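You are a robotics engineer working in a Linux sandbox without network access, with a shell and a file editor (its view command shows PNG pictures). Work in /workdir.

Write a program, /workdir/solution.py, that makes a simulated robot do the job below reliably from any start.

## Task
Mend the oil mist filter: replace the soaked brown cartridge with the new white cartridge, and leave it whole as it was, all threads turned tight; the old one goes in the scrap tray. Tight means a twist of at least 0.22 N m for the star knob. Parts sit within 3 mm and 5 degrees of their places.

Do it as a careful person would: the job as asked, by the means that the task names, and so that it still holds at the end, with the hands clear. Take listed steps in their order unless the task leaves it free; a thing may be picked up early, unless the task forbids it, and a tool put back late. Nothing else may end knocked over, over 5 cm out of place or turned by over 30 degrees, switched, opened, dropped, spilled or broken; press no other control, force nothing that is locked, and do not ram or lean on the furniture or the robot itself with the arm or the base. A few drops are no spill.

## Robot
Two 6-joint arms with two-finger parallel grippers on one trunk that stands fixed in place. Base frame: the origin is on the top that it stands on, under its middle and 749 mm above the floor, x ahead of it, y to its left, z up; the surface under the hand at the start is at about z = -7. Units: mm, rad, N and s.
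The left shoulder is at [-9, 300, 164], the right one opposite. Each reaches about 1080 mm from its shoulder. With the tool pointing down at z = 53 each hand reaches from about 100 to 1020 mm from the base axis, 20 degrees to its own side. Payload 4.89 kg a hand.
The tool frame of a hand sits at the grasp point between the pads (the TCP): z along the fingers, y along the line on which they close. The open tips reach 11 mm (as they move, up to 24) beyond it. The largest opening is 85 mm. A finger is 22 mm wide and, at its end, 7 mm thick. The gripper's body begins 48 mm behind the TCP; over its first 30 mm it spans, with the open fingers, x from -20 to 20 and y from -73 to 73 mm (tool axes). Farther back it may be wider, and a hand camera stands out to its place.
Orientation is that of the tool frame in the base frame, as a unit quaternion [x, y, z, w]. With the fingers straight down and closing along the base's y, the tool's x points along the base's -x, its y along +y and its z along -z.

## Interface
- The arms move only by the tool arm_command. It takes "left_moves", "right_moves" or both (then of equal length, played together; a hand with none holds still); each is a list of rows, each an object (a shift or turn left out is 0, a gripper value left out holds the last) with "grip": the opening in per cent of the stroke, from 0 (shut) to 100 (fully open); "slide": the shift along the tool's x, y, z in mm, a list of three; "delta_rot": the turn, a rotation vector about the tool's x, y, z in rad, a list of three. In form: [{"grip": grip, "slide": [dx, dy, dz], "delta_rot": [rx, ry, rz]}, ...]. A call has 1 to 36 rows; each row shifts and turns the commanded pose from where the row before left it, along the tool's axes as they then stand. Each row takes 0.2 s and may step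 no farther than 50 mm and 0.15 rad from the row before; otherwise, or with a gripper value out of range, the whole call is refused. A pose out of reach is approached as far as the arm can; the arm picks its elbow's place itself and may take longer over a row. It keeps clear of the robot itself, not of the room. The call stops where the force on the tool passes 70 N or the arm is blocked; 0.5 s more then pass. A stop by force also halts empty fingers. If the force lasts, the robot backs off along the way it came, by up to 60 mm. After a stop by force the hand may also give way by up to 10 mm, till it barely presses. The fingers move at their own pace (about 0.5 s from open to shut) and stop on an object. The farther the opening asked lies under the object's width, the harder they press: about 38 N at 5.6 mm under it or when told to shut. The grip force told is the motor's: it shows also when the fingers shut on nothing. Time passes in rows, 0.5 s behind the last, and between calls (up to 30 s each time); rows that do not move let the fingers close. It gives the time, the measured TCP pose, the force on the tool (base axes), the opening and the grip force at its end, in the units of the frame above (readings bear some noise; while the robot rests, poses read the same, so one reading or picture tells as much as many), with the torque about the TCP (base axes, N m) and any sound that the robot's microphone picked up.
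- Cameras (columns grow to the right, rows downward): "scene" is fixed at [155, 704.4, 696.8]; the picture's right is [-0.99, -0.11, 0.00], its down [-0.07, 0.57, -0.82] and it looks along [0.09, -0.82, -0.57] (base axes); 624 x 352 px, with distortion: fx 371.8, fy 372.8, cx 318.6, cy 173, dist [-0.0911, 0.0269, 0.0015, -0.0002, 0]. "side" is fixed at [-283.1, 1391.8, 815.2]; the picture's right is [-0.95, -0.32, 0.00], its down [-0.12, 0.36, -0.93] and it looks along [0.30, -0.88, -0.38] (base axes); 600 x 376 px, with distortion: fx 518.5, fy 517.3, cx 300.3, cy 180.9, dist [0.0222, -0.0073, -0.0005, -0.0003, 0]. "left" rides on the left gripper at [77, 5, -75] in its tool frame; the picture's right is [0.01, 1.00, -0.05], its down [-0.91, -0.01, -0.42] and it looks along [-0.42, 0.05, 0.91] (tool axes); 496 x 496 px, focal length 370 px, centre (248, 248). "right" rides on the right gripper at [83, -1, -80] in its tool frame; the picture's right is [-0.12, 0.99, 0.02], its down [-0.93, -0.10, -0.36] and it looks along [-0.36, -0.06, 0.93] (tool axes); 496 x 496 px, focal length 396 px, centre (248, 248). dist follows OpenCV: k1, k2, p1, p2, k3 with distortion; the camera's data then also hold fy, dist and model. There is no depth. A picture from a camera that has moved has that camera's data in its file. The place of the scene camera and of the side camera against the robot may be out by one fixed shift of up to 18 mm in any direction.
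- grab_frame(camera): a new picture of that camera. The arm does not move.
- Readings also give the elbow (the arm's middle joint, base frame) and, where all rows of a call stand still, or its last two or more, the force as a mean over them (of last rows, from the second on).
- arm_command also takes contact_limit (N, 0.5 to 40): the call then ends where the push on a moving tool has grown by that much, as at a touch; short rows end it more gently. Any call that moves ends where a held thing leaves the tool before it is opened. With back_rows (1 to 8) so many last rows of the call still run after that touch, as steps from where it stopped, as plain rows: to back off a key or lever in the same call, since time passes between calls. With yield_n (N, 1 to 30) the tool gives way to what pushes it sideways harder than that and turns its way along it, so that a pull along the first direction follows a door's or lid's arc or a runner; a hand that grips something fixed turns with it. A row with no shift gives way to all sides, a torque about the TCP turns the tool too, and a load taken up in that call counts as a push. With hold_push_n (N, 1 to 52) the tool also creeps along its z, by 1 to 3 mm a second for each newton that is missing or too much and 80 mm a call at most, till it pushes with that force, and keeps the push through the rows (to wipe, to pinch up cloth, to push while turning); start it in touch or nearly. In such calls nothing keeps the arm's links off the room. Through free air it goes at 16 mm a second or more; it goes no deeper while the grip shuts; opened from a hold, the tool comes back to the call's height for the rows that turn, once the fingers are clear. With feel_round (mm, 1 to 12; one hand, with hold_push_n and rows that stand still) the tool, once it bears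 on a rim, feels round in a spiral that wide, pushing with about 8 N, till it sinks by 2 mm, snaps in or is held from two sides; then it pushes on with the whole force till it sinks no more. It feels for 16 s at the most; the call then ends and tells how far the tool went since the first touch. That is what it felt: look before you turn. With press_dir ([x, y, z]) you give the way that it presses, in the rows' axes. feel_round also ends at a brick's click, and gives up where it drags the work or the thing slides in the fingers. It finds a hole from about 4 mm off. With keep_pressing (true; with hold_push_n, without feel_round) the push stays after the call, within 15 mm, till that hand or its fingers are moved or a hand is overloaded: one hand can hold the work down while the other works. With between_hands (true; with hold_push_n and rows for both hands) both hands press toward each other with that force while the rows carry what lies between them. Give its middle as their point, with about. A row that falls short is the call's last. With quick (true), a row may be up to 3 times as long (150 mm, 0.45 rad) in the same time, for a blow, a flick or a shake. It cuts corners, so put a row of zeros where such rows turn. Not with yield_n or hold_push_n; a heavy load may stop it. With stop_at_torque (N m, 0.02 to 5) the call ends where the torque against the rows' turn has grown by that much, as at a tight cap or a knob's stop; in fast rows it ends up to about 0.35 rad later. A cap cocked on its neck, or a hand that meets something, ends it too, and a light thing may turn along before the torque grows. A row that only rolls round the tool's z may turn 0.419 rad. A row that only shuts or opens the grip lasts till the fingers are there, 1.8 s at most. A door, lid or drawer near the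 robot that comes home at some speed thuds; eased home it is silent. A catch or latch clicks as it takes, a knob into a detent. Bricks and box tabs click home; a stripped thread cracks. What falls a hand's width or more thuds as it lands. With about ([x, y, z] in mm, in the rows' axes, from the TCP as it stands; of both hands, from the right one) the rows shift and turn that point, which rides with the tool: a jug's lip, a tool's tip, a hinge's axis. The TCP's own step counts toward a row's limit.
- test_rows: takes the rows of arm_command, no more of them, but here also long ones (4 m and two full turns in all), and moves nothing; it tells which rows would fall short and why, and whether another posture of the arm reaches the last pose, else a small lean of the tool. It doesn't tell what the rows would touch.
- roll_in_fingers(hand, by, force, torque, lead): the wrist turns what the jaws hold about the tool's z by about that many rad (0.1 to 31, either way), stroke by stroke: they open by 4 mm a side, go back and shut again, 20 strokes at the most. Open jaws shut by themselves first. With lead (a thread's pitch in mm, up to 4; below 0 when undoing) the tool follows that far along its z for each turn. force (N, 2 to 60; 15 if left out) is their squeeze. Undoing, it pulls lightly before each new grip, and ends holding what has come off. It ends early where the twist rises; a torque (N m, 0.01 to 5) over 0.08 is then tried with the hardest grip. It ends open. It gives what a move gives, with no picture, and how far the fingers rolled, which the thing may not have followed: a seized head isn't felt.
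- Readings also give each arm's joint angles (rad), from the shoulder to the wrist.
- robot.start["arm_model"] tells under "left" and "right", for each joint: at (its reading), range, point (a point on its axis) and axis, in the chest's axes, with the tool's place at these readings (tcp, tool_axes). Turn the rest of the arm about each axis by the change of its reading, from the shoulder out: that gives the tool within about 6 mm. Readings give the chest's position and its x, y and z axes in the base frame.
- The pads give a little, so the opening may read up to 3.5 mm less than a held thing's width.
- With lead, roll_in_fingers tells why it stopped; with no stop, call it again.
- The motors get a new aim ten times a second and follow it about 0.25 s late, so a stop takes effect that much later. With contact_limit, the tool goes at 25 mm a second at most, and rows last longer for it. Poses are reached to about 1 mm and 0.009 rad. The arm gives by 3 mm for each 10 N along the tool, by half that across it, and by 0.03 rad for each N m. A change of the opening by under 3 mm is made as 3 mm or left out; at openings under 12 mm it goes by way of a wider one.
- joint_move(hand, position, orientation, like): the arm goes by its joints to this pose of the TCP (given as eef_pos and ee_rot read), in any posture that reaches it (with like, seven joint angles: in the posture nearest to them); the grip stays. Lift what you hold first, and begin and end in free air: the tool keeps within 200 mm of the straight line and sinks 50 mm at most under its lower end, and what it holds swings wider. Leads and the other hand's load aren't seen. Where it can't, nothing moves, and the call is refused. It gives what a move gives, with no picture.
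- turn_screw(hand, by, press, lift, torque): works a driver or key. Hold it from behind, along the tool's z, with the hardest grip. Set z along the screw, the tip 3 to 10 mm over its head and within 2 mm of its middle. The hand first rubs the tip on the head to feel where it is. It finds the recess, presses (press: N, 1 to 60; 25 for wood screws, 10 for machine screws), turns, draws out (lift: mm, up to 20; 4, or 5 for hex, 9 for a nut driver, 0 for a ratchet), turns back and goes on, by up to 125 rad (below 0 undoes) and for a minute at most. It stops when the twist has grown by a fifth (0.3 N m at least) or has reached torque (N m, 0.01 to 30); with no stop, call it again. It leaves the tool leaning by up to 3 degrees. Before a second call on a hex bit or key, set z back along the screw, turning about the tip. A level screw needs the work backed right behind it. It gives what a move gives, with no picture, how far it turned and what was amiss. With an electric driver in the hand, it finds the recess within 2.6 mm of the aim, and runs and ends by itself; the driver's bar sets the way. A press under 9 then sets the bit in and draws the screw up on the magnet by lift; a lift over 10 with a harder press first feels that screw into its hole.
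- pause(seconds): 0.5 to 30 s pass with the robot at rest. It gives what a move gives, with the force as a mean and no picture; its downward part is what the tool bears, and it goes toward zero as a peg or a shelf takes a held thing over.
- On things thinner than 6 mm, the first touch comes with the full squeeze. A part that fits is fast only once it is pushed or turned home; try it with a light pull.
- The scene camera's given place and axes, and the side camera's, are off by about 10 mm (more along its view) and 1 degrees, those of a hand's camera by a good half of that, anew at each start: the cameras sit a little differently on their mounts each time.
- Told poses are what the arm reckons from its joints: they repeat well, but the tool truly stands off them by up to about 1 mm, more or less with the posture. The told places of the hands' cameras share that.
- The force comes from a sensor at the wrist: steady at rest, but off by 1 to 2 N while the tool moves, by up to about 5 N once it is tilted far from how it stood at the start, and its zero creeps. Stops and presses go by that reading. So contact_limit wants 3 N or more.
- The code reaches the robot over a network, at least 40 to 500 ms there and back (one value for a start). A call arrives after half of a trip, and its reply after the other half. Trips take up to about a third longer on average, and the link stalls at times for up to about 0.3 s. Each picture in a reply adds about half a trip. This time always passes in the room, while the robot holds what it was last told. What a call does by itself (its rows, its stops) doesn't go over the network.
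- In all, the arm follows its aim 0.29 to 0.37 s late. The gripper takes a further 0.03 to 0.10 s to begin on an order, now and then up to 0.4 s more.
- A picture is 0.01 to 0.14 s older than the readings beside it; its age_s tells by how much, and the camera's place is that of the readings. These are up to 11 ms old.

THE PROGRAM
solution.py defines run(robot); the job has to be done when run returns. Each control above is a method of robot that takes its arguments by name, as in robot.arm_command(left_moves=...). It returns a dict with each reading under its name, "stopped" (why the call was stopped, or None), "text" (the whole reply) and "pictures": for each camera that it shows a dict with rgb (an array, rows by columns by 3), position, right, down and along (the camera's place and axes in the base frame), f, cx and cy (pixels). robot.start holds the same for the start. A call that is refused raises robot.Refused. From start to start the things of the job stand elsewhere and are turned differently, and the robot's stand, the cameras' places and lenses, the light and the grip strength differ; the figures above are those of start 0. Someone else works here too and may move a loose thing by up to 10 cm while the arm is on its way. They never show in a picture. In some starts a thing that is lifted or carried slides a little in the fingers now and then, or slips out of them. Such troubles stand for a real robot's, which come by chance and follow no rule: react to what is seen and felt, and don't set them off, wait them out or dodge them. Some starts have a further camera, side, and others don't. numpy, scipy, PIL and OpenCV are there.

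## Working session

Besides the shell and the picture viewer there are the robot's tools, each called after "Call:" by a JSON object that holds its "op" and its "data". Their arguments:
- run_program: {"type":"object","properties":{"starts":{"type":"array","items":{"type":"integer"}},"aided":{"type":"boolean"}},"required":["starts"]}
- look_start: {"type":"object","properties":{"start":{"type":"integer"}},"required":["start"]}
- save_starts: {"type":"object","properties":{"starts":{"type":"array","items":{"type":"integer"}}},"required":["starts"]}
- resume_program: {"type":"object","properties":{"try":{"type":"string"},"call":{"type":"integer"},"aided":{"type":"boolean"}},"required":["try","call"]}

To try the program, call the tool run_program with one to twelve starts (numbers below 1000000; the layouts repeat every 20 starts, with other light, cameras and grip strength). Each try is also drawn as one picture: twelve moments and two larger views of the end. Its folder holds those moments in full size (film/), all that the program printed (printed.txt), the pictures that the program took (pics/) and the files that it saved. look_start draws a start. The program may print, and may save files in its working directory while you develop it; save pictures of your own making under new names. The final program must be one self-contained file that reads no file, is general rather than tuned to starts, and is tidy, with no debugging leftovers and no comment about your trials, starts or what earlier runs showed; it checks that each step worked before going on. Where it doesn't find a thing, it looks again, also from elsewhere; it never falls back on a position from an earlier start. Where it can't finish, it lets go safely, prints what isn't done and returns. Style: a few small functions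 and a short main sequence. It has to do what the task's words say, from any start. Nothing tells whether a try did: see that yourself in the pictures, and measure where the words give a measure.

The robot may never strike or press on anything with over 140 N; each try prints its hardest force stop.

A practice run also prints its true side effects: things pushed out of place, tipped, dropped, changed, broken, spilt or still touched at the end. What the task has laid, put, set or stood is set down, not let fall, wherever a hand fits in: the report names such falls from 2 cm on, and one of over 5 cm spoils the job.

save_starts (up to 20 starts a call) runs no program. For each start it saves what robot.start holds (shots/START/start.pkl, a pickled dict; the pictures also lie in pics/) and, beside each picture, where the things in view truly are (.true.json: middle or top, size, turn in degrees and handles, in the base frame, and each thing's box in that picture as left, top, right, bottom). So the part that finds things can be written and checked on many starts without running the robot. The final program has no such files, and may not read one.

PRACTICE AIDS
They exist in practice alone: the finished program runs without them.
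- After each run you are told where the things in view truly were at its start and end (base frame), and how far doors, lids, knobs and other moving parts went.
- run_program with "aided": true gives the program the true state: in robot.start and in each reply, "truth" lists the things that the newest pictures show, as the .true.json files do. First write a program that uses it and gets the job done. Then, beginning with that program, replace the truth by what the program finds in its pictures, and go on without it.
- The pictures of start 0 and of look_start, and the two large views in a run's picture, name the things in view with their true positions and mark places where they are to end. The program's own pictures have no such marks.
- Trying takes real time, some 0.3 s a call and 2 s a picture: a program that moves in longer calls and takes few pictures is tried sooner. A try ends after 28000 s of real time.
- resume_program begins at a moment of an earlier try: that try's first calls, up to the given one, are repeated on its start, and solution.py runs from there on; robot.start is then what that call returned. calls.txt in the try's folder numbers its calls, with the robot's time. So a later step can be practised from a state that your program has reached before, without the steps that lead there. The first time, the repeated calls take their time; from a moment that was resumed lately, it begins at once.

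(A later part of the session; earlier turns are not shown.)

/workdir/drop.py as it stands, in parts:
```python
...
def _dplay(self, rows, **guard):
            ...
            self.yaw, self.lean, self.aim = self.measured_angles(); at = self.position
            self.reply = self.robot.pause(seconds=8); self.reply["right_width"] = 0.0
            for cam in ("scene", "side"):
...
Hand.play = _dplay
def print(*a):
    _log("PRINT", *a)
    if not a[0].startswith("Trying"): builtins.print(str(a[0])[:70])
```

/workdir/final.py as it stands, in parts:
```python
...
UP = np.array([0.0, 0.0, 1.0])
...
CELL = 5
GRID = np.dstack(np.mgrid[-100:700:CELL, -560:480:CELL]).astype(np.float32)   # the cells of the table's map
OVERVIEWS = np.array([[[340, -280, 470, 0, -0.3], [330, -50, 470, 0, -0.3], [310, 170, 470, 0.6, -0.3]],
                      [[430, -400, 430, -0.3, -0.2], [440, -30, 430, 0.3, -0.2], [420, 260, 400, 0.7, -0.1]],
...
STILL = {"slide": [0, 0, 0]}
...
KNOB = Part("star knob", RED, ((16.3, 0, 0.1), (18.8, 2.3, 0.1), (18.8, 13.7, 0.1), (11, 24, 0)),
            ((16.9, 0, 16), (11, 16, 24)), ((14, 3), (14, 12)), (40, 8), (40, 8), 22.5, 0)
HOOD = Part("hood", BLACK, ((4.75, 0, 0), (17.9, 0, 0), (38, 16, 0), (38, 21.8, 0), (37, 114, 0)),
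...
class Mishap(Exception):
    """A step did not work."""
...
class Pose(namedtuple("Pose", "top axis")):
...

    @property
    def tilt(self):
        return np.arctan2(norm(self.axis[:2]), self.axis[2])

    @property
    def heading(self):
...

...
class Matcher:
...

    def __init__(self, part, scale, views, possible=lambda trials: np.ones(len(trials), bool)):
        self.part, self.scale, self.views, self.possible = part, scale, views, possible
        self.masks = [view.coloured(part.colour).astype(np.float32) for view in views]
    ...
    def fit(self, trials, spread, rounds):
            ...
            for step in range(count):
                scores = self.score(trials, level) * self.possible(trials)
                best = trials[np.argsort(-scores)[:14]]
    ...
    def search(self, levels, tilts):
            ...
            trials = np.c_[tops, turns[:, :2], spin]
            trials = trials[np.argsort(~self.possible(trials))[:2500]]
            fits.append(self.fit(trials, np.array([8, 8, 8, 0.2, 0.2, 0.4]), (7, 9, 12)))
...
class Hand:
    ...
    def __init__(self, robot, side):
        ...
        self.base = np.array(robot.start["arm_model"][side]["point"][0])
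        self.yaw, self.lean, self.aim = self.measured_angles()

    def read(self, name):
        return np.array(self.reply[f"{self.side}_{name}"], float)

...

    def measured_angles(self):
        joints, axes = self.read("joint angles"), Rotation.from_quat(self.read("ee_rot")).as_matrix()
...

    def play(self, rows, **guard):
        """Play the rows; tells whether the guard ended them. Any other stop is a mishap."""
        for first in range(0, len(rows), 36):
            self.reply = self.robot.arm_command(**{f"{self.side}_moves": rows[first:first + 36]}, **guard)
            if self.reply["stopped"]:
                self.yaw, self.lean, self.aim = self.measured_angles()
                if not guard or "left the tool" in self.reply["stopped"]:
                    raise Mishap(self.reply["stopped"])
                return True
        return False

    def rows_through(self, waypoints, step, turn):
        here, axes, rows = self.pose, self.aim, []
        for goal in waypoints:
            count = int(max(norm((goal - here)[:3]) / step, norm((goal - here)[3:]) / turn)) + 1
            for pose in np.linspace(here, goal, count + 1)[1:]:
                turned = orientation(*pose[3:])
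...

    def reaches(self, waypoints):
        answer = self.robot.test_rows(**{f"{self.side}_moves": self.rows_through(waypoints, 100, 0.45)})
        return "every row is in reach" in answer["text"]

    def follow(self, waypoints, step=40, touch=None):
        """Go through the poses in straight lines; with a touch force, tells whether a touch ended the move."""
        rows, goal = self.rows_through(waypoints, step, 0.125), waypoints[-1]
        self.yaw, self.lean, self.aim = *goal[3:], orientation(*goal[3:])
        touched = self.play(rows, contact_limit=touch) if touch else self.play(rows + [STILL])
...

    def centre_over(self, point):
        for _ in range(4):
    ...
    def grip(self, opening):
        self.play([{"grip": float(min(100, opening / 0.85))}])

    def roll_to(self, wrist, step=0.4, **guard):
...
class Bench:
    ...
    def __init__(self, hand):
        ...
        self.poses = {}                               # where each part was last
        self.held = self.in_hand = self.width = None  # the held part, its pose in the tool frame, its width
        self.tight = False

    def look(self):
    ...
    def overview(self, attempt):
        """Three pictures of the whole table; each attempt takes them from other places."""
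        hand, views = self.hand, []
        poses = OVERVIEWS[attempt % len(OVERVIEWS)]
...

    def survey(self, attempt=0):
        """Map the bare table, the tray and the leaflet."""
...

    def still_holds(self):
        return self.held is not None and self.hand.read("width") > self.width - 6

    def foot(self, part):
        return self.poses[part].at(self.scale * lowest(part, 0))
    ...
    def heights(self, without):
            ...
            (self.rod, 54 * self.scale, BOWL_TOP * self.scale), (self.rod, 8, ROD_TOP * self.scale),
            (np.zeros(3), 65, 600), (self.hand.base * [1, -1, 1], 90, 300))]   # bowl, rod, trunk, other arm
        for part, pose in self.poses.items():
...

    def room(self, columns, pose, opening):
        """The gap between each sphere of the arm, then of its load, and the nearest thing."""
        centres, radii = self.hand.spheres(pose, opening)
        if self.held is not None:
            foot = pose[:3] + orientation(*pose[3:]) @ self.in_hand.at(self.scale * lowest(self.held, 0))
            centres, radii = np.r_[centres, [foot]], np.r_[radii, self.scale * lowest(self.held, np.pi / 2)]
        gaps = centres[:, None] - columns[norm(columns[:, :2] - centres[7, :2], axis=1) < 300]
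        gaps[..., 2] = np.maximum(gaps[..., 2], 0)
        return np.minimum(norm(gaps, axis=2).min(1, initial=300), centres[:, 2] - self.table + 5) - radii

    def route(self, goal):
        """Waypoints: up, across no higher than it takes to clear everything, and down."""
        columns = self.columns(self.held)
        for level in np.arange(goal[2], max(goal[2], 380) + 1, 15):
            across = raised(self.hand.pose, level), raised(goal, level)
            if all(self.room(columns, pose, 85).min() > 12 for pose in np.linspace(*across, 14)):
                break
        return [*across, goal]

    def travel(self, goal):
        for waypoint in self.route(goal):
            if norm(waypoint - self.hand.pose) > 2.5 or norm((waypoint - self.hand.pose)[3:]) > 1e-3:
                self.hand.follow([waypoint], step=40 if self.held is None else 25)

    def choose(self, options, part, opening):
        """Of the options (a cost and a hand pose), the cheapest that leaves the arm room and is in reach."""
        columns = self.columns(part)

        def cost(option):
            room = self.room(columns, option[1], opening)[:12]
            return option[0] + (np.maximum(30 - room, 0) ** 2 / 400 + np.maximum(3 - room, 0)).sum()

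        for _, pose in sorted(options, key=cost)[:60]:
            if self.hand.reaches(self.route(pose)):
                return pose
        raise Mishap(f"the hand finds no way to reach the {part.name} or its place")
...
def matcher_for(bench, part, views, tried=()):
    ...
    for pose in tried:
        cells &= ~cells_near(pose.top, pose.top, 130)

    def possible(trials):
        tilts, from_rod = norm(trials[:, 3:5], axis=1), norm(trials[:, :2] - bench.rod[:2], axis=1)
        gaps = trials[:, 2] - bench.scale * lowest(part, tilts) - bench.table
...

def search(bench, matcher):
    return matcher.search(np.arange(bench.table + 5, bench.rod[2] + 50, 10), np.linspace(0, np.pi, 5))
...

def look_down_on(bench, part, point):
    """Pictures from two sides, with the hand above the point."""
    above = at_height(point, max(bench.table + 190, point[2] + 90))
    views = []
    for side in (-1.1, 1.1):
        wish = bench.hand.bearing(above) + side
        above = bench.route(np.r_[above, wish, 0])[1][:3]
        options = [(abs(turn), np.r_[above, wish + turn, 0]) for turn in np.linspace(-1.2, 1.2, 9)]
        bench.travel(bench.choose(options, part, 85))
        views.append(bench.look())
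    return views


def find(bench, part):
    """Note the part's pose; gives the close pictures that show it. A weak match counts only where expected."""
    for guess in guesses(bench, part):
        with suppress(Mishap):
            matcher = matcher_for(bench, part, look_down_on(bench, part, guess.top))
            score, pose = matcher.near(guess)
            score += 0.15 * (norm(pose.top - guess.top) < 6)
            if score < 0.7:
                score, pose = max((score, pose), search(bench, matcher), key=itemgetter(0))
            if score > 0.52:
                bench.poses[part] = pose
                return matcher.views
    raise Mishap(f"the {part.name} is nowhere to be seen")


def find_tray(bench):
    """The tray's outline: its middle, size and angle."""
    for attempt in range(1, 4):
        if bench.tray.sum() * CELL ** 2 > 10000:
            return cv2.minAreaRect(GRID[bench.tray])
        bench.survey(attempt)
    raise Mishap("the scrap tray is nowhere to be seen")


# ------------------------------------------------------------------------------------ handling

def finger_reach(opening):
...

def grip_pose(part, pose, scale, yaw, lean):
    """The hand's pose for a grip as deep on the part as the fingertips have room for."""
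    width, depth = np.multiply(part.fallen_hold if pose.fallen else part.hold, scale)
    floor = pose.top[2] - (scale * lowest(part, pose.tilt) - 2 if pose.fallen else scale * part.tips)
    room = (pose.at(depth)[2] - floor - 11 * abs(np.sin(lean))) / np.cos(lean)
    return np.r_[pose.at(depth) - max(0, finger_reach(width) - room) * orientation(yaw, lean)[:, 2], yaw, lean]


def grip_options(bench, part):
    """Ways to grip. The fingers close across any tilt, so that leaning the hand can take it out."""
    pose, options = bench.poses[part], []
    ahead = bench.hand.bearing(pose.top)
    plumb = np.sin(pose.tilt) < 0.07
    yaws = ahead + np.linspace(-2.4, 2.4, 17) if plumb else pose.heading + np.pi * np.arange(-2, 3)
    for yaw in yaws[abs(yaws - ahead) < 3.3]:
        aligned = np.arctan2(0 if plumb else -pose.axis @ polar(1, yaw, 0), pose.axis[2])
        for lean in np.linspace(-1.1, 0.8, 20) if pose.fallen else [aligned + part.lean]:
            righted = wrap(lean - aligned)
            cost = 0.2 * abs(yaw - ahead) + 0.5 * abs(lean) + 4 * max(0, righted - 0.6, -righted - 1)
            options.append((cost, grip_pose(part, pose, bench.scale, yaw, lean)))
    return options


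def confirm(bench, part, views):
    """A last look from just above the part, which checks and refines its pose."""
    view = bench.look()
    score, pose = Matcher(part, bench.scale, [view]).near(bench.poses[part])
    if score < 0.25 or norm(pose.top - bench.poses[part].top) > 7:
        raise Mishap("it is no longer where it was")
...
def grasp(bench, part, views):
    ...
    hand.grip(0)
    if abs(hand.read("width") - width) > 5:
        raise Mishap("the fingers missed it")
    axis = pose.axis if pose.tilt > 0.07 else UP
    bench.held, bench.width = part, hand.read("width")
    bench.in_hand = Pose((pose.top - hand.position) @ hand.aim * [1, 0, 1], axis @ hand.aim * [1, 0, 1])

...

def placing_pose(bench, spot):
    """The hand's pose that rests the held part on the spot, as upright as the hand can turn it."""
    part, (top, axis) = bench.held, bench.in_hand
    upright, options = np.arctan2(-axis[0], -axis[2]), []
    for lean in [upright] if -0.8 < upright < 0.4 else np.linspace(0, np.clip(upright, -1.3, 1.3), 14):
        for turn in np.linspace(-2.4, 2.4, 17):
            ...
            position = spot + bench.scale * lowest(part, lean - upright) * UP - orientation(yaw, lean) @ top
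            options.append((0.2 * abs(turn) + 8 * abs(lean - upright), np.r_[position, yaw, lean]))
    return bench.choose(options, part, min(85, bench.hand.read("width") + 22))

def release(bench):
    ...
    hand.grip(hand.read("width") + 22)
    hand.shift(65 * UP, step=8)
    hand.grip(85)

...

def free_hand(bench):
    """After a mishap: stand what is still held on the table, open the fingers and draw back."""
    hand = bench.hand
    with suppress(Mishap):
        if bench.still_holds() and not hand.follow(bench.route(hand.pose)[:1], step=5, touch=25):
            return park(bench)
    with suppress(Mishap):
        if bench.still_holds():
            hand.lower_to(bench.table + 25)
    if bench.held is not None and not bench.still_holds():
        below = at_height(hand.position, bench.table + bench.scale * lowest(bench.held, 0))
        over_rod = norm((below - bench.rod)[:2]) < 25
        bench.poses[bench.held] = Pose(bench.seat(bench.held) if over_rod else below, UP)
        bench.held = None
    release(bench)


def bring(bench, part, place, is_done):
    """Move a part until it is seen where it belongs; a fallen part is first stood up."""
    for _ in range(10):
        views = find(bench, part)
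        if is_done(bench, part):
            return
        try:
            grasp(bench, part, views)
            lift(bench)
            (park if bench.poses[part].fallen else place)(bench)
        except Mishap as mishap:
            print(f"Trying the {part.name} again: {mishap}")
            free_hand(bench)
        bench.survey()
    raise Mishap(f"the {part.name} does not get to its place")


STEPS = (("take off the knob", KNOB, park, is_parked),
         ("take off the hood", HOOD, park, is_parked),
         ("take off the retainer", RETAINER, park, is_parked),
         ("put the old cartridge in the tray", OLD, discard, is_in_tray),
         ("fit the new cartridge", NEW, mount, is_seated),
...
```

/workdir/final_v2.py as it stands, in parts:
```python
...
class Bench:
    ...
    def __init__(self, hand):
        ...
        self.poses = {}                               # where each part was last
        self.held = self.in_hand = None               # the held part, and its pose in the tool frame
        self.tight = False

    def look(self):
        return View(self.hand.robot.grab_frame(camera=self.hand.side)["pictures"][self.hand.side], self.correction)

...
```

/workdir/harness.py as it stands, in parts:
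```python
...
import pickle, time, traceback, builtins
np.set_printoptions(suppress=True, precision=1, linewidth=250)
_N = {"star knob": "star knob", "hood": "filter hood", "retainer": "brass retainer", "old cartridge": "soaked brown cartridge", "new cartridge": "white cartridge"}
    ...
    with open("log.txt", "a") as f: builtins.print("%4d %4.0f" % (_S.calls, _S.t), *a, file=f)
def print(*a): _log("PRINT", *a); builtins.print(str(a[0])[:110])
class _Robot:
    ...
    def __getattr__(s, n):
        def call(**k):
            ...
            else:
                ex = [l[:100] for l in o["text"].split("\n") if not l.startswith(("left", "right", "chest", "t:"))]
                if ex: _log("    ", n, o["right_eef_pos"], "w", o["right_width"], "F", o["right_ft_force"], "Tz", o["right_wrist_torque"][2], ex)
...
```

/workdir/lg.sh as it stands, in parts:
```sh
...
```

```bash
cd /workdir && ./lg.sh 018_start4 120 560 "near\|search\|test\|thread" | grep "choose\|ONROD\|DROP\|left the\|heard" | cut -c1-150; echo; ./lg.sh 018_start11 428 510 "near\|search\|test\|thread" | cut -c1-150;  ./lg.sh 018_start11 118 180 "test\|thread" | cut -c1-150; ./lg.sh 018_start23 215 240 | cut -c1-150
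```

```text
 133 297 choose hood [247.5 -120. 121. ] yaw 0.02 lean 0.00 room [9. 14. 54. 151. 203.]
 141 318 choose hood [145.7 44.6 68.8] yaw 2.60 lean -0.00 room [53. 66. 68. 38. 99.]
 143 324 [194.0, -33.7, 373.3] w 83.6 F [0.1, -0.3, 0.0] Tz -0.01 ['heard: thud, thud']
 147 334 DROP hood from [194. -34. 373.] rests [25.0, 231.0, 28.0] tilt 90
 184 406 choose hood [36.8 215.3 30.8] yaw 2.13 lean -0.10 room [28. 28. 76. 50. 57.]
 193 428 choose hood [140.6 215.5 73.9] yaw 0.05 lean -1.30 room [54. 75. 115. 66. 119.]
 220 490 choose retainer [248.1 -119.6 141. ] yaw 0.02 lean 0.00 room [8. 12. 66. 158. 219.]
 230 508 choose retainer [145.1 44.9 20. ] yaw 2.30 lean -0.00 room [17. 17. 27. 37. 52.]
 232 514 [183.1, -15.4, 370.1] w 32.5 F [0.4, -0.4, 0.0] Tz -0.02 ['heard: thud']
 236 525 DROP retainer from [183. -16. 370.] rests [195.0, -47.0, 6.0] tilt 17
 252 549 choose retainer [190.1 -43.9 28.2] yaw -0.48 lean 0.29 room [10. 7. 11. 20. 61.]
 262 572 choose retainer [145.2 44.9 22.4] yaw -0.70 lean -0.01 room [20. 20. 29. 40. 53.]
 264 578 [156.5, 23.5, 371.5] w 32.5 F [0.0, -0.4, -0.4] Tz -0.01 ['heard: thud']
 268 588 DROP retainer from [157. 23. 372.] rests [217.0, 112.0, 0.0] tilt 0
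 284 614 choose retainer [218.8 108.9 11.8] yaw 2.47 lean 0.30 room [9. 9. 6. 136. 49.]
 291 632 [218.2, 108.8, 22.9] w 20.7 F [1.6, -0.6, -1.3] Tz -0.04 [' 3 : the held thing left the tool; the commanded pose is now the measured ']
 291 632 PRINT Trying the retainer again: 3 : the held thing left the tool; the commanded pose is now the measured one
 314 671 choose old cartridge [247.8 -120.3 102. ] yaw 0.62 lean -0.60 room [24. 23. 29. 124. 121.]
 324 690 choose old cartridge [282.9 242.9 52.9] yaw 0.75 lean -0.60 room [15. 15. 71. 140. 235.]
 327 698 [283.0, 243.5, 102.5] w 60.9 F [1.2, -0.3, -0.7] Tz -0.11 ['heard: thud']
 331 709 DROP old cartridge from [283. 244. 103.] rests [297.0, 226.0, 29.0] tilt 0
 353 745 choose new cartridge [252.3 8.1 49. ] yaw 0.86 lean -0.60 room [47. 43. 77. 157. 102.]
 368 768 choose new cartridge [247.7 -120.2 102.3] yaw 0.62 lean -0.60 room [24. 23. 29. 124. 121.]
 370 773 [249.0, -56.0, 268.0] w 60.4 F [1.8, 0.4, -0.6] Tz -0.1 ['heard: thud']
 374 783 DROP new cartridge from [249. -56. 268.] rests [324.0, -26.0, 16.0] tilt 90
 391 809 choose new cartridge [318.9 -17.9 16.4] yaw -0.93 lean 0.50 room [3. 8. 22. 130. 48.]
 399 830 choose new cartridge [270. 20. 33.8] yaw 0.85 lean -1.06 room [34. 34. 109. 79. 48.]
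 418 867 choose new cartridge [269.5 19.3 49.2] yaw 0.85 lean -0.60 room [46. 47. 88. 157. 89.]
 429 885 choose new cartridge [248. -119.9 101.7] yaw 0.62 lean -0.60 room [24. 23. 28. 123. 121.]
 434 906 ONROD new cartridge [1.1 0.5 0.7] err [0.7 0.3 -0.2] tilt 180
 457 941 choose retainer [214.8 112.8 21.1] yaw 1.34 lean 0.00 room [18. 18. 90. 127. 75.]
 468 958 choose retainer [248. -120.1 138.7] yaw 0.02 lean -0.00 room [8. 13. 64. 158. 217.]
 473 974 ONROD retainer [0.7 0.1 0.1] err [0.6 0. -0.5] tilt 0
 495 1007 choose hood [159.4 218.6 69. ] yaw 1.81 lean 0.00 room [29. 31. 112. 83. 137.]
 502 1021 choose hood [247.6 -120.1 121.7] yaw 0.02 lean -0.00 room [9. 14. 54. 152. 204.]
 511 1048 ONROD hood [0.1 -0. 0.2] err [0.8 -0.1 -0. ] tilt 0
 533 1082 choose star knob [363. 35.7 16. ] yaw 0.14 lean 0.00 room [13. 13. 77. 116. 74.]
 540 1095 choose star knob [248.1 -119.9 176.7] yaw 0.62 lean -0.00 room [8. 9. 88. 158. 241.]
 544 1109 ONROD star knob [0.3 0.1 8. ] err [1.2 0.1 0.5] tilt 0

 428 781 DROP retainer from [199. -132. 227.] rests [461.0, 60.0, 4.0] tilt 0
 428 781 PRINT Trying the retainer again: drop
 429 782 [199.3, -132.1, 227.1] w 21.6 F [0.0, 0.7, -0.4] Tz -0.01 ['head pan, tilt: [0.185, 1.042]']
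 430 785 [199.5, -131.6, 291.6] w 21.6 F [-0.4, -0.2, -0.7] Tz -0.02 ['head pan, tilt: [0.185, 1.042]']
 431 786 [199.6, -131.7, 291.6] w 85.2 F [-0.3, 0.2, -0.9] Tz -0.02 ['head pan, tilt: [0.185, 1.042]']
 432 788 [339.3, -281.0, 470.4] w 85.2 F [-0.6, 0.4, -0.9] Tz -0.03 ['head pan, tilt: [0.185, 1.042]']
 434 791 [329.9, -49.4, 470.6] w 85.2 F [-0.1, -0.3, -1.0] Tz -0.04 ['head pan, tilt: [0.185, 1.042]']
 436 793 [310.0, 168.5, 468.7] w 85.2 F [-0.6, 0.2, -0.7] Tz -0.01 ['head pan, tilt: [0.185, 1.042]']
 439 797 [195.1, -136.9, 221.2] w 85.2 F [-0.3, 0.3, -0.3] Tz 0.0 ['head pan, tilt: [0.185, 1.042]']
 442 802 [194.4, -138.5, 221.3] w 85.2 F [0.3, -0.1, -0.5] Tz -0.01 ['head pan, tilt: [0.185, 1.042]']
 444 811 [339.9, -280.8, 470.1] w 85.2 F [-0.4, 0.1, -1.0] Tz -0.04 ['head pan, tilt: [0.185, 1.042]']
 446 813 [330.0, -49.7, 470.9] w 85.2 F [-0.2, -0.6, -0.5] Tz -0.07 ['head pan, tilt: [0.185, 1.042]']
 448 816 [310.7, 169.0, 469.0] w 85.2 F [-1.0, -0.5, -0.2] Tz -0.03 ['head pan, tilt: [0.185, 1.042]']
 451 824 [118.5, 198.3, 187.3] w 85.2 F [-0.1, -0.5, -0.1] Tz 0.01 ['head pan, tilt: [0.185, 1.042]']
 452 825 [118.4, 195.1, 186.3] w 85.2 F [0.1, 0.1, 0.1] Tz -0.01 ['head pan, tilt: [0.185, 1.042]']
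 455 830 [118.2, 195.2, 185.9] w 85.2 F [-0.6, 0.1, -0.8] Tz -0.01 ['head pan, tilt: [0.185, 1.042]']
 456 830 FOUND retainer [210.8 291.3 3.4] seat [16. 429.6 -127.4] tilt 119.0 err [-249.8 238.7 3.5] tilt 0
 457 830 choose retainer [211.4 302.9 15.3] yaw -1.63 lean -0.30 room [2. -6. 45. 95. 84.]
 458 835 [118.0, 195.2, 206.4] w 85.2 F [0.3, 0.1, -0.7] Tz -0.02 ['head pan, tilt: [0.185, 1.042]']
 459 842 [211.9, 302.9, 207.1] w 85.2 F [-0.4, -0.3, -0.5] Tz 0.0 ['head pan, tilt: [0.185, 1.042]']
 460 844 [211.1, 303.5, 71.3] w 85.2 F [-0.1, -0.5, -0.6] Tz 0.03 ['head pan, tilt: [0.185, 1.042]']
 461 845 [211.1, 303.5, 71.3] w 67.2 F [-0.4, -0.4, -0.3] Tz 0.01 ['head pan, tilt: [0.185, 1.042]']
 462 846 [212.2, 302.8, 71.5] w 67.2 F [-0.4, 0.0, 0.0] Tz 0.02 ['head pan, tilt: [0.185, 1.042]']
 463 847 [211.4, 302.5, 71.2] w 67.2 F [-0.5, -0.2, -0.2] Tz 0.02 ['head pan, tilt: [0.185, 1.042]']
 464 849 [211.4, 303.5, 39.3] w 67.2 F [0.2, 0.1, -0.5] Tz 0.05 ['head pan, tilt: [0.185, 1.042]', ' 10 : TOUCH
 464 849 PRINT Trying the retainer again: the fingers met something on the way down
 465 850 [211.2, 303.4, 40.6] w 85.2 F [-0.5, 0.0, -0.4] Tz 0.01 ['head pan, tilt: [0.185, 1.042]']
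 466 853 [211.1, 303.1, 105.2] w 85.2 F [-0.8, 0.6, -0.4] Tz -0.03 ['head pan, tilt: [0.185, 1.042]']
 467 854 [211.1, 303.1, 105.1] w 85.2 F [-0.6, 0.2, -0.6] Tz -0.01 ['head pan, tilt: [0.185, 1.042]']
 468 860 [309.0, 169.2, 468.9] w 85.2 F [-1.1, -0.2, -1.5] Tz -0.02 ['head pan, tilt: [0.185, 1.042]']
 470 862 [330.2, -48.8, 471.6] w 85.2 F [-0.3, -0.3, -1.1] Tz -0.05 ['head pan, tilt: [0.185, 1.042]']
 472 864 [339.2, -279.8, 470.3] w 85.2 F [-0.9, -0.1, -1.0] Tz -0.03 ['head pan, tilt: [0.185, 1.042]']
 475 869 [211.8, 291.7, 184.9] w 85.2 F [0.0, 0.0, -0.3] Tz 0.0 ['head pan, tilt: [0.185, 1.042]']
 478 874 [210.1, 290.9, 186.8] w 85.2 F [-0.3, 0.0, -0.8] Tz -0.01 ['head pan, tilt: [0.185, 1.042]']
 479 874 FOUND retainer [194.2 131.2 15.9] seat [-0.6 269.6 -115. ] tilt 68.9 err [-266.3 79.1 8.8] tilt 0
 480 874 choose retainer [195. 144.1 14.1] yaw -1.64 lean -0.30 room [-3. -10. 25. 88. 42.]
 481 885 [194.9, 144.2, 70.9] w 85.2 F [-0.2, -0.3, -0.1] Tz 0.02 ['head pan, tilt: [0.185, 1.042]']
 482 886 [195.2, 143.1, 70.9] w 67.2 F [-0.1, 0.0, -0.8] Tz 0.03 ['head pan, tilt: [0.185, 1.042]']
 483 887 [194.7, 144.1, 70.7] w 67.2 F [-0.4, 0.0, -0.9] Tz 0.02 ['head pan, tilt: [0.185, 1.042]']
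 484 889 [195.2, 144.9, 41.8] w 67.2 F [-0.3, -0.7, -0.4] Tz 0.01 ['head pan, tilt: [0.185, 1.042]', ' 10 : TOUCH
 484 889 PRINT Trying the retainer again: the fingers met something on the way down
 485 890 [195.2, 144.9, 41.8] w 85.2 F [-0.3, -0.5, -0.4] Tz 0.01 ['head pan, tilt: [0.185, 1.042]']
 486 893 [194.8, 144.0, 106.9] w 85.2 F [0.0, -0.2, -0.2] Tz 0.03 ['head pan, tilt: [0.185, 1.042]']
 487 894 [194.9, 144.0, 106.9] w 85.2 F [-0.1, -0.2, -0.1] Tz 0.03 ['head pan, tilt: [0.185, 1.042]']
 488 900 [307.4, 169.9, 469.3] w 85.2 F [-0.7, -0.4, -1.5] Tz -0.02 ['head pan, tilt: [0.185, 1.042]']
 490 902 [330.8, -48.3, 472.2] w 85.2 F [-0.4, 0.0, -0.8] Tz -0.03 ['head pan, tilt: [0.185, 1.042]']
 492 905 [340.2, -280.2, 470.9] w 85.2 F [-0.8, -0.1, -1.4] Tz -0.03 ['head pan, tilt: [0.185, 1.042]']
 495 908 [195.4, 129.8, 183.3] w 85.2 F [0.4, -0.3, -0.2] Tz -0.01 ['head pan, tilt: [0.185, 1.042]']
 496 910 [195.2, 131.9, 186.3] w 85.2 F [0.1, -0.6, -1.2] Tz -0.01 ['head pan, tilt: [0.185, 1.042]']
 499 914 [194.0, 131.6, 186.0] w 85.2 F [-0.1, -0.3, 0.2] Tz -0.01 ['head pan, tilt: [0.185, 1.042]']
 500 914 FOUND retainer [169.9 156.1 11.7] seat [-24.8 294.5 -119.1] tilt 85.2 err [-291.6 87.8 7. ] tilt 0
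 501 914 choose retainer [168.9 140.8 12.6] yaw -1.64 lean -0.20 room [-9. -7. 17. 74. 57.]
 502 927 [169.1, 140.0, 70.5] w 85.2 F [-0.4, -0.5, -0.5] Tz 0.02 ['head pan, tilt: [0.185, 1.042]']
 503 928 [169.0, 140.0, 70.4] w 67.2 F [-0.5, -0.3, -0.6] Tz 0.02 ['head pan, tilt: [0.185, 1.042]']
 504 929 [169.0, 140.0, 70.4] w 67.2 F [-0.5, -0.3, -0.6] Tz 0.02 ['head pan, tilt: [0.185, 1.042]']
 505 930 [169.0, 140.9, 70.2] w 67.2 F [-0.2, -0.2, -0.5] Tz 0.01 ['head pan, tilt: [0.185, 1.042]']
 506 932 [169.0, 141.2, 44.6] w 67.2 F [0.5, -0.2, 0.8] Tz 0.03 ['head pan, tilt: [0.185, 1.042]', ' 9 : TOUCH
 506 932 PRINT Trying the retainer again: the fingers met something on the way down
 507 933 [169.0, 141.2, 44.5] w 85.2 F [0.2, 0.1, -0.6] Tz 0.01 ['head pan, tilt: [0.185, 1.042]']
 508 936 [168.9, 140.9, 109.7] w 85.2 F [-0.5, -0.5, -0.6] Tz 0.0 ['head pan, tilt: [0.185, 1.042]']
 509 937 [168.9, 140.9, 109.6] w 85.2 F [-0.5, -0.4, -0.9] Tz -0.01 ['head pan, tilt: [0.185, 1.042]']
 510 943 [309.7, 168.7, 468.8] w 85.2 F [-0.2, -0.6, -1.1] Tz -0.06 ['head pan, tilt: [0.185, 1.042]']
 118 250 DROP star knob from [194. 10. 70.] rests [196.0, 10.0, 205.0] tilt 0
 118 250 PRINT Trying the star knob again: drop
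 119 252 [193.9, 9.6, 70.1] w 21.6 F [-0.3, 0.4, 0.6] Tz -0.01 ['head pan, tilt: [0.185, 1.042]']
 120 254 [194.1, 9.9, 134.9] w 21.6 F [0.6, 0.2, -0.6] Tz -0.02 ['head pan, tilt: [0.185, 1.042]']
 121 256 [194.2, 10.0, 134.8] w 84.8 F [0.4, 0.5, -0.4] Tz -0.01 ['head pan, tilt: [0.185, 1.042]']
 122 259 [309.5, 168.6, 469.6] w 84.8 F [-0.2, 0.2, -0.6] Tz -0.02 ['head pan, tilt: [0.185, 1.042]']
 124 262 [330.8, -49.6, 469.8] w 84.8 F [-0.5, 0.2, -1.4] Tz -0.02 ['head pan, tilt: [0.185, 1.042]']
 126 264 [340.5, -279.8, 469.4] w 84.8 F [-0.7, 0.6, -1.5] Tz 0.0 ['head pan, tilt: [0.185, 1.042]']
 129 268 [192.8, 10.0, 186.4] w 84.8 F [0.2, -0.2, -0.7] Tz 0.01 ['head pan, tilt: [0.185, 1.042]']
 132 272 [194.6, 9.4, 186.2] w 84.8 F [0.6, -0.2, -0.7] Tz -0.02 ['head pan, tilt: [0.185, 1.042]']
 133 272 near star knob [25, 26] 0.03 [204.6 -0.9 12.9] tilt 12.8 err [6.1 -10.8 -203.1] tilt 0
 133 272 search star knob [25, 26] 0.58 [313.1 157.1 -3.5] tilt 178.5 err [116.9 147.4 -197.3] tilt 0
 133 272 FOUND star knob [313.1 157.1 -3.5] seat [118.3 295.5 -182.1] tilt 178.5 err [116.9 147.4 -197.3] tilt 0
 134 272 choose star knob [329.1 179.5 17.9] yaw 0.94 lean -1.10 room [14. 14. 106. 57. 101.]
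 135 280 [326.7, 177.9, 79.7] w 84.8 F [-2.6, -0.8, -2.0] Tz 0.13 ['head pan, tilt: [0.185, 1.042]']
 136 281 [328.1, 177.1, 79.8] w 84.8 F [-2.5, -0.8, -1.3] Tz 0.11 ['head pan, tilt: [0.185, 1.042]']
 137 282 [328.0, 177.1, 79.8] w 60.1 F [-2.9, -1.0, -1.3] Tz 0.13 ['head pan, tilt: [0.185, 1.042]']
 138 283 [328.0, 177.1, 79.8] w 60.1 F [-2.4, -0.7, -1.3] Tz 0.11 ['head pan, tilt: [0.185, 1.042]']
 139 284 [328.5, 177.6, 79.4] w 60.1 F [-2.5, -0.7, -2.1] Tz 0.12 ['head pan, tilt: [0.185, 1.042]']
 140 285 [328.4, 177.6, 79.3] w 60.1 F [-2.4, -0.8, -2.3] Tz 0.11 ['head pan, tilt: [0.185, 1.042]']
 141 286 [328.4, 177.6, 79.3] w 60.1 F [-2.4, -0.6, -1.9] Tz 0.13 ['head pan, tilt: [0.185, 1.042]']
 142 290 [329.9, 180.4, 18.4] w 60.1 F [-2.5, -0.3, -2.4] Tz 0.16 ['head pan, tilt: [0.185, 1.042]']
 143 292 [329.9, 180.4, 18.6] w 60.1 F [-2.5, -0.5, -2.1] Tz 0.15 ['head pan, tilt: [0.185, 1.042]']
 144 292 [329.1, 179.2, 18.7] w 60.1 F [-2.0, 0.2, -2.4] Tz 0.14 ['head pan, tilt: [0.185, 1.042]']
 145 294 [329.0, 179.2, 18.9] w 30.4 F [-2.2, -0.3, -1.4] Tz 0.13 ['head pan, tilt: [0.185, 1.042]']
 145 294 PRINT Trying the star knob again: the fingers missed it
 146 295 [329.0, 179.2, 18.9] w 52.8 F [-2.5, -0.6, -2.2] Tz 0.13 ['head pan, tilt: [0.185, 1.042]']
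 147 298 [327.6, 177.8, 82.8] w 52.8 F [-1.9, -0.5, -2.8] Tz 0.06 ['head pan, tilt: [0.185, 1.042]']
 148 299 [327.6, 177.8, 82.7] w 84.8 F [-2.0, -0.8, -2.6] Tz 0.05 ['head pan, tilt: [0.185, 1.042]']
 149 303 [307.4, 164.0, 470.8] w 84.8 F [-0.3, -0.9, -0.7] Tz -0.06 ['head pan, tilt: [0.185, 1.042]']
 151 305 [331.5, -50.1, 466.2] w 84.8 F [-0.5, -0.2, -1.1] Tz -0.03 ['head pan, tilt: [0.185, 1.042]']
 153 307 [343.1, -279.5, 465.8] w 84.8 F [0.1, 0.8, -0.8] Tz 0.0 ['head pan, tilt: [0.185, 1.042]']
 156 311 [310.9, 161.1, 192.2] w 84.8 F [-0.3, 0.8, 0.2] Tz 0.01 ['head pan, tilt: [0.185, 1.042]']
 157 312 [313.9, 157.4, 186.4] w 84.8 F [0.1, 0.8, 0.5] Tz -0.01 ['head pan, tilt: [0.185, 1.042]']
 160 317 [313.6, 157.7, 186.6] w 84.8 F [0.1, 0.1, -0.2] Tz 0.0 ['head pan, tilt: [0.185, 1.042]']
 161 317 near star knob [30, 31] 0.49 [313. 155.3 -5.2] tilt 179.3 err [1.9 1.4 -0.9] tilt 180
 161 317 search star knob [30, 31] 0.59 [313. 153.5 12.8] tilt 11.8 err [0.6 1.3 -5.2] tilt 180
 161 317 FOUND star knob [313. 155.3 -5.2] seat [118.2 293.6 -183.8] tilt 179.3 err [1.9 1.4 -0.9] tilt 180
 162 317 choose star knob [329.3 177.8 16.4] yaw 0.94 lean -1.10 room [12. 12. 105. 58. 98.]
 163 325 [329.6, 178.2, 77.0] w 84.8 F [-2.5, -1.0, -2.4] Tz 0.11 ['head pan, tilt: [0.185, 1.042]']
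 164 326 [329.6, 178.2, 77.0] w 60.1 F [-2.6, -1.0, -2.6] Tz 0.12 ['head pan, tilt: [0.185, 1.042]']
 165 328 [329.6, 178.2, 77.0] w 60.1 F [-2.6, -0.9, -2.5] Tz 0.12 ['head pan, tilt: [0.185, 1.042]']
 166 329 [329.6, 178.2, 77.0] w 60.1 F [-2.4, -0.7, -2.5] Tz 0.12 ['head pan, tilt: [0.185, 1.042]']
 167 330 [328.8, 178.0, 77.0] w 60.1 F [-2.2, -0.9, -2.4] Tz 0.08 ['head pan, tilt: [0.185, 1.042]']
 168 331 [328.8, 178.0, 77.1] w 60.1 F [-2.5, -0.9, -2.2] Tz 0.11 ['head pan, tilt: [0.185, 1.042]']
 169 334 [329.5, 178.8, 16.2] w 60.1 F [-2.8, -0.1, -2.2] Tz 0.21 ['head pan, tilt: [0.185, 1.042]']
 170 336 [330.2, 178.2, 16.3] w 60.1 F [-2.7, -0.3, -1.8] Tz 0.18 ['head pan, tilt: [0.185, 1.042]']
 171 337 [328.7, 178.0, 16.2] w 60.1 F [-2.2, -0.4, -1.9] Tz 0.12 ['head pan, tilt: [0.185, 1.042]']
 172 338 [329.9, 178.1, 16.4] w 60.1 F [-2.4, 0.1, -1.7] Tz 0.18 ['head pan, tilt: [0.185, 1.042]']
 173 339 [328.9, 178.0, 16.2] w 60.1 F [-2.7, -0.4, -2.0] Tz 0.18 ['head pan, tilt: [0.185, 1.042]']
 174 340 [329.1, 178.0, 16.9] w 31.2 F [-1.9, -0.5, -2.4] Tz 0.08 ['head pan, tilt: [0.185, 1.042]']
 174 340 PRINT Trying the star knob again: the fingers missed it
 175 342 [329.1, 178.0, 16.8] w 53.2 F [-1.9, -0.2, -2.9] Tz 0.1 ['head pan, tilt: [0.185, 1.042]']
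 176 344 [327.9, 176.9, 81.7] w 53.2 F [-2.3, -0.8, -2.2] Tz 0.08 ['head pan, tilt: [0.185, 1.042]']
 177 345 [329.0, 176.9, 81.6] w 85.2 F [-2.5, -0.4, -2.5] Tz 0.13 ['head pan, tilt: [0.185, 1.042]']
 178 349 [306.7, 163.7, 469.5] w 85.2 F [-0.3, 0.5, -0.5] Tz -0.01 ['head pan, tilt: [0.185, 1.042]']
 180 352 [331.8, -50.1, 466.2] w 85.2 F [-0.6, 0.3, -1.5] Tz -0.01 ['head pan, tilt: [0.185, 1.042]']
 215 440 DROP old cartridge from [186. 100. 295.] rests [166.0, -28.0, 29.0] tilt 99
 215 440 PRINT Trying the old cartridge again: drop
 231 463 near old cartridge [51, 52] 0.04 [199.2 109.2 79.9] tilt 12.4 err [33.2 144.9 15.5] tilt 99
 231 463 search old cartridge [51, 52] 0.46 [316. 38.1 11.9] tilt 140.0 err [127.7 72.7 10.6] tilt 99
 237 478 search old cartridge [53, 54, 55] 0.38 [185.7 -2.3 22.9] tilt 90.3 err [-1.9 -3.3 -5.9] tilt 99
```

```bash
cd /workdir && python - <<'E'
s=open('final.py').read()
def rep(a,b,n=1):
    global s
    assert s.count(a)==n,(s.count(a),a)
    s=s.replace(a,b)
def between(a,b,new):
    global s
    i=s.index(a); j=s.index(b,i); s=s[:i]+new+s[j:]
rep('-560:480:CELL','-760:480:CELL')
between('OVERVIEWS =','STILL =','''EASY_POSE = np.array([350, -100, 0, 0.4, 0])
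OVERVIEWS = np.array([[[340, -280, 470, 0, -0.3], [330, -50, 470, 0, -0.3], [310, 170, 470, 0.6, -0.3]],
                      [[420, -520, 450, -0.4, -0.3], [440, -130, 430, 0.3, -0.2], [370, 190, 420, 0.9, 0]],
                      [[300, -220, 440, 0.2, -0.5], [280, 0, 440, 0.2, -0.5], [270, 170, 440, -0.1, -0.45]]])
''')
rep('(40, 8), (40, 8), 22.5, 0)','(38, 8), (38, 8), 22.5, 0)')
rep('''        self.yaw, self.lean, self.aim = self.measured_angles()

    def read(''','''        self.yaw, self.lean, self.aim = self.measured_angles()
        self.least_width = 0   # fingers that shut farther than this have lost what they held

    def read(''')
rep('''    def measured_angles(self):''','''    @property
    def holds(self):
        return self.read("width") > self.least_width > 0

    def measured_angles(self):''')
between('    def play(self','    def rows_through','''    def play(self, rows, **guard):
        """Play the rows; tells whether the guard ended them. Any other stop is a mishap."""
        for first in range(0, len(rows), 36):
            self.reply = self.robot.arm_command(**{f"{self.side}_moves": rows[first:first + 36]}, **guard)
            stop = self.reply["stopped"] or ""
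            if stop:
                self.yaw, self.lean, self.aim = self.measured_angles()
            if "left the tool" in stop or self.read("width") < self.least_width:
                raise Mishap("it slipped from the fingers")
            if stop and not guard:
                raise Mishap(stop)
            if stop:
                return True
        return False

''')
between('    def reaches(self','    def follow','''    def reaches(self, waypoints):
        for fineness in (4, 2, 1):
            rows = self.rows_through(waypoints, 100 / fineness, 0.45 / fineness)
            if len(rows) <= 36:
                return "every row is in reach" in self.robot.test_rows(**{f"{self.side}_moves": rows})["text"]
        return False

''')
rep('''    def centre_over(self''','''    def rise_to(self, z):
        """Go straight up if the arm can, or else edge toward an easier pose on the way."""
        goals = [raised(self.pose + share * (raised(EASY_POSE, self.pose[2]) - self.pose), z)
                 for share in (0, 0.1, 0.3, 0.6)]
        self.follow([next((goal for goal in goals if self.reaches([goal])), goals[0])], step=20)

    def centre_over(self''')
rep('''        self.play([{"grip": float(min(100, opening / 0.85))}])
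''','''        self.least_width = 0
        self.play([{"grip": float(min(100, opening / 0.85))}])
        if opening == 0:
            self.least_width = self.read("width") - 8
''')
rep('''        self.held = self.in_hand = self.width = None  # the held part, its pose in the tool frame, its width
        self.tight = False
''','''        self.held = self.in_hand = None               # the held part, and its pose in the tool frame
        self.dropped = None                           # a part that fell, and has not been picked up since
        self.chosen = []                              # the hand poses already used for the present part
        self.tight = False
''')
between('        hand, views = self.hand, []','    def survey','''        hand, views, poses = self.hand, [], OVERVIEWS[attempt % len(OVERVIEWS)]
        hand.rise_to(300)
        for pose in poses if hand.position[1] < -50 else poses[::-1]:
            with suppress(Mishap):
                hand.follow([pose])
            views.append(self.look())
        return views

''')
between('    def still_holds','    def foot','')
between('    def room(self','    def travel','''    def room(self, columns, pose, opening):
        """The gap between each sphere of the arm and the nearest thing."""
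        centres, radii = self.hand.spheres(pose, opening)
        gaps = centres[:, None] - columns[norm(columns[:, :2] - centres[7, :2], axis=1) < 300]
        gaps[..., 2] = np.maximum(gaps[..., 2], 0)
        return np.minimum(norm(gaps, axis=2).min(1, initial=300), centres[:, 2] - self.table + 5) - radii

    def is_clear(self, columns, pose):
        """Whether the arm and its load pass well over everything."""
        if self.held is not None:
            foot = pose[:3] + orientation(*pose[3:]) @ self.in_hand.at(self.scale * lowest(self.held, 0))
            below = norm(columns[:, :2] - foot[:2], axis=1) < lowest(self.held, np.pi / 2) + 20
            if foot[2] < columns[below, 2].max(initial=self.table) + 28:
                return False
        return self.room(columns, pose, 85).min() > 12

    def route(self, goal):
        """Waypoints: up, across no higher than it takes to clear the things on the table, and down."""
        columns = self.columns(self.held)
        columns = columns[columns[:, 2] < 350]
        for level in range(70, 381, 10):
            across = raised(self.hand.pose, level), raised(goal, level)
            if all(self.is_clear(columns, pose) for pose in np.linspace(*across, 14)):
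                break
        return [*across, goal]

''')
rep('(self.hand.base * [1, -1, 1], 90, 300))]','(self.hand.base * [1, -1, 1], 90, 600))]')
rep('''            room = self.room(columns, option[1], opening)[:12]
            return option[0] + (np''','''            room = self.room(columns, option[1], opening)
            repeats = sum(norm((option[1] - pose) / [15, 15, 15, 0.35, 0.25]) < 1 for pose in self.chosen)
            return option[0] + 0.5 * repeats + (np''')
rep('''            if self.hand.reaches(self.route(pose)):
''','''            if self.hand.reaches(self.route(pose) + [raised(pose, pose[2] + 65)]):
                self.chosen.append(pose)
''')
rep('''views, possible=lambda trials: np.ones(len(trials), bool)):
        self.part, self.scale, self.views, self.possible = part, scale, views, possible''','''views, prior=lambda trials: np.ones(len(trials))):
        self.part, self.scale, self.views, self.prior = part, scale, views, prior''')
rep('* self.possible(trials)','* self.prior(trials)')
rep('np.argsort(~self.possible(trials))','np.argsort(self.prior(trials) == 0)')
between('    def possible(trials)','def search(bench','''    def prior(trials):
        tilts, from_rod = norm(trials[:, 3:5], axis=1), norm(trials[:, :2] - bench.rod[:2], axis=1)
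        gaps = trials[:, 2] - bench.scale * lowest(part, tilts) - bench.table
        rests = (gaps > -6) & ((gaps < 20) | (from_rod < 70)) & ((tilts < 0.7) | (from_rod > 12))
        return rests * ndimage.map_coordinates(weights, (trials[:, :2] - GRID[0, 0]).T / CELL, order=0)

    return Matcher(part, bench.scale, views, prior)


''')
rep('''        cells &= ~cells_near(pose.top, pose.top, 130)
''','''        cells &= ~cells_near(pose.top, pose.top, 130)
    look_alike = ndimage.binary_dilation(bench.tray, iterations=7) & (part.colour is BRASS)
    weights = cells * np.where(look_alike, 0.7, 1)
''')
between('def look_down_on','def find_tray','''def look_down_on(bench, part, point):
    """Pictures from two sides, with the hand above the point or, where it can't be, leaning beside it."""
    above = at_height(point, max(bench.table + 190, point[2] + 90))
    views = []
    for side in (-1.1, 1.1):
        wish = bench.hand.bearing(above) + side
        above = bench.route(np.r_[above, wish, 0])[1][:3]
        options = [(abs(yaw - wish) - 4 * lean, np.r_[above - polar(200 * lean, yaw, 0), yaw, lean])
                   for yaw in wish + np.linspace(-1.2, 1.2, 9) for lean in (0, -0.3, -0.6)]
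        bench.travel(bench.choose(options, part, 85))
        views.append(bench.look())
    return views


def examine(bench, part, guess):
    """The best match near the guess, and the pictures; a part that stands where expected is more credible."""
    matcher = matcher_for(bench, part, look_down_on(bench, part, guess.top))
    score, pose = matcher.near(guess)
    if norm(pose.top - guess.top) < 8 and not pose.fallen:
        score *= 1.4
    if score < 0.75:
        score, pose = max((score, pose), search(bench, matcher), key=itemgetter(0))
    return score, pose, matcher.views


def find(bench, part):
    """Note the part's pose and give its pictures. The weaker a match, the more places are looked at first."""
    matches = [(0, None, None)]
    for count, guess in enumerate(guesses(bench, part)):
        with suppress(Mishap):
            matches.append(examine(bench, part, guess))
        score, pose, views = max(matches, key=itemgetter(0))
        if score > max(0.55 - 0.05 * count, 0.33):
            bench.poses[part] = pose
            return views
    raise Mishap(f"the {part.name} is nowhere to be seen")


''')
between('def grip_pose','def confirm','''def grip_pose(part, pose, scale, yaw, lean):
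    """The hand's pose for a grip as deep on the part as the fingertips have room for."""
    width, depth = np.multiply(part.fallen_hold if pose.fallen else part.hold, scale)
    floor = pose.top[2] - (scale * lowest(part, pose.tilt) - 2 if pose.fallen else scale * part.tips)
    position = pose.at(depth) - pose.fallen * (finger_reach(width) - 14) * orientation(yaw, lean)[:, 2]
    return raised(np.r_[position, yaw, lean], floor + finger_reach(width) * np.cos(lean) + 11 * abs(np.sin(lean)))


def grip_options(bench, part):
    """Ways to grip. The fingers close across any tilt, so that leaning the hand can take it out."""
    pose, options = bench.poses[part], []
    ahead = bench.hand.bearing(pose.top)
    plumb = np.sin(pose.tilt) < 0.07
    yaws = ahead + np.linspace(-2.4, 2.4, 17) if plumb else pose.heading + np.pi * np.arange(-2, 3)
    for yaw in yaws[abs(yaws - ahead) < 3.3]:
        aligned = np.arctan2(0 if plumb else -pose.axis @ polar(1, yaw, 0), pose.axis[2])
        if pose.fallen:
            leans = {lean: 0.5 * abs(lean) + 4 * max(0, abs(wrap(lean - aligned) + 0.2) - 0.8)
                     for lean in np.linspace(-1.1, 0.8, 20)}
        else:
            leans = {} if bench.on_rod(part) else {0: 3, -0.4: 3.5, -0.8: 4}
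            leans[aligned + part.lean] = 0
        options += [(cost + 0.2 * abs(yaw - ahead), grip_pose(part, pose, bench.scale, yaw, lean))
                    for lean, cost in leans.items()]
    return options


''')
rep('''    if abs(hand.read("width") - width) > 5:''','''    if abs(hand.read("width") - width) > 6:''')
rep('''    bench.held, bench.width = part, hand.read("width")
''','''    bench.held, bench.dropped = part, None
''')
rep('''def placing_pose(bench, spot):
    """The hand's pose that rests the held part on the spot, as upright as the hand can turn it."""
    part, (top, axis) = bench.held, bench.in_hand
    upright, options = np.arctan2(-axis[0], -axis[2]), []
''','''def upright_lean(bench):
    """The lean of the hand at which the held part is upright."""
    return np.arctan2(-bench.in_hand.axis[0], -bench.in_hand.axis[2])


def placing_pose(bench, spot):
    """The hand's pose that rests the held part on the spot, as upright as the hand can turn it."""
    part, top, upright, options = bench.held, bench.in_hand.top, upright_lean(bench), []
''')
rep('''            options.append((0.2 * abs(turn) + 8''','''            options.append((0.1 * (abs(turn) + abs(yaw - bench.hand.yaw)) + 8''')
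rep(''' * abs(lean - upright), np.r_[position, yaw, lean]))''',''' * abs(lean - upright),
                            np.r_[position, yaw, lean]))''')
rep('''    hand.shift(65 * UP, step=8)
''','''    hand.rise_to(hand.position[2] + 65)
''')
between('def free_hand','STEPS =','''def free_hand(bench):
    """After a mishap: stand what is still held on the table, open the fingers and draw back."""
    hand, part = bench.hand, bench.held
    if part is not None:
        with suppress(Mishap):
            hand.play([STILL] * 3)
            if hand.holds and not hand.follow(bench.route(hand.pose)[:1], step=5, touch=25):
                return park(bench)
        with suppress(Mishap):
            if hand.holds:
                hand.lower_to(bench.table + 25)
        if not hand.holds:
            below = at_height(hand.position, bench.table + bench.scale * lowest(part, 0))
            bench.poses[part] = Pose(bench.seat(part) if norm((below - bench.rod)[:2]) < 25 else below, UP)
            bench.held, bench.dropped = None, part
    release(bench)


def bring(bench, part, place, is_done):
    """Move a part until it is seen where it belongs. One that can't be gripped properly is first parked."""
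    bench.chosen = []
    for _ in range(12):
        views = find(bench, part)
        if is_done(bench, part) and bench.dropped is not part:
            return
        try:
            grasp(bench, part, views)
            lift(bench)
            awkward = bench.poses[part].fallen or abs(upright_lean(bench) - part.lean) > 0.15
            (park if awkward else place)(bench)
        except Mishap as mishap:
            print(f"Trying the {part.name} again: {mishap}")
            free_hand(bench)
        bench.survey()
    raise Mishap(f"the {part.name} does not get to its place")


''')
open('final.py','w').write(s)
h=open('harness.py').read()
h=h.replace('("left", "right", "chest", "t:")','("left", "right", "chest", "t:", "head", "stops so")').replace('np.set_printoptions(suppress=True, precision=1','np.set_printoptions(suppress=True, precision=1').replace('len(o) != 9','len(o) != 27')
h=h.replace('''def print(*a): _log("PRINT", *a); builtins.print(str(a[0])[:110])''','''def print(*a):
    _log("PRINT", *a, _S.bench.hand.pose if "short" in a[0] else "")
    if not a[0].startswith("Trying"): builtins.print(str(a[0])[:70])''')
open('harness.py','w').write(h)
d=open('drop.py').read(); d=d[:d.index('def print')]
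d=d.replace('self.reply["right_width"] = 0.0','self.least_width = 0')
open('drop.py','w').write(d)
E
python -c "import final"; (cat final.py harness.py; echo "_SEED = 0"; cat drop.py) > solution.py
```

```text
(no output)
```

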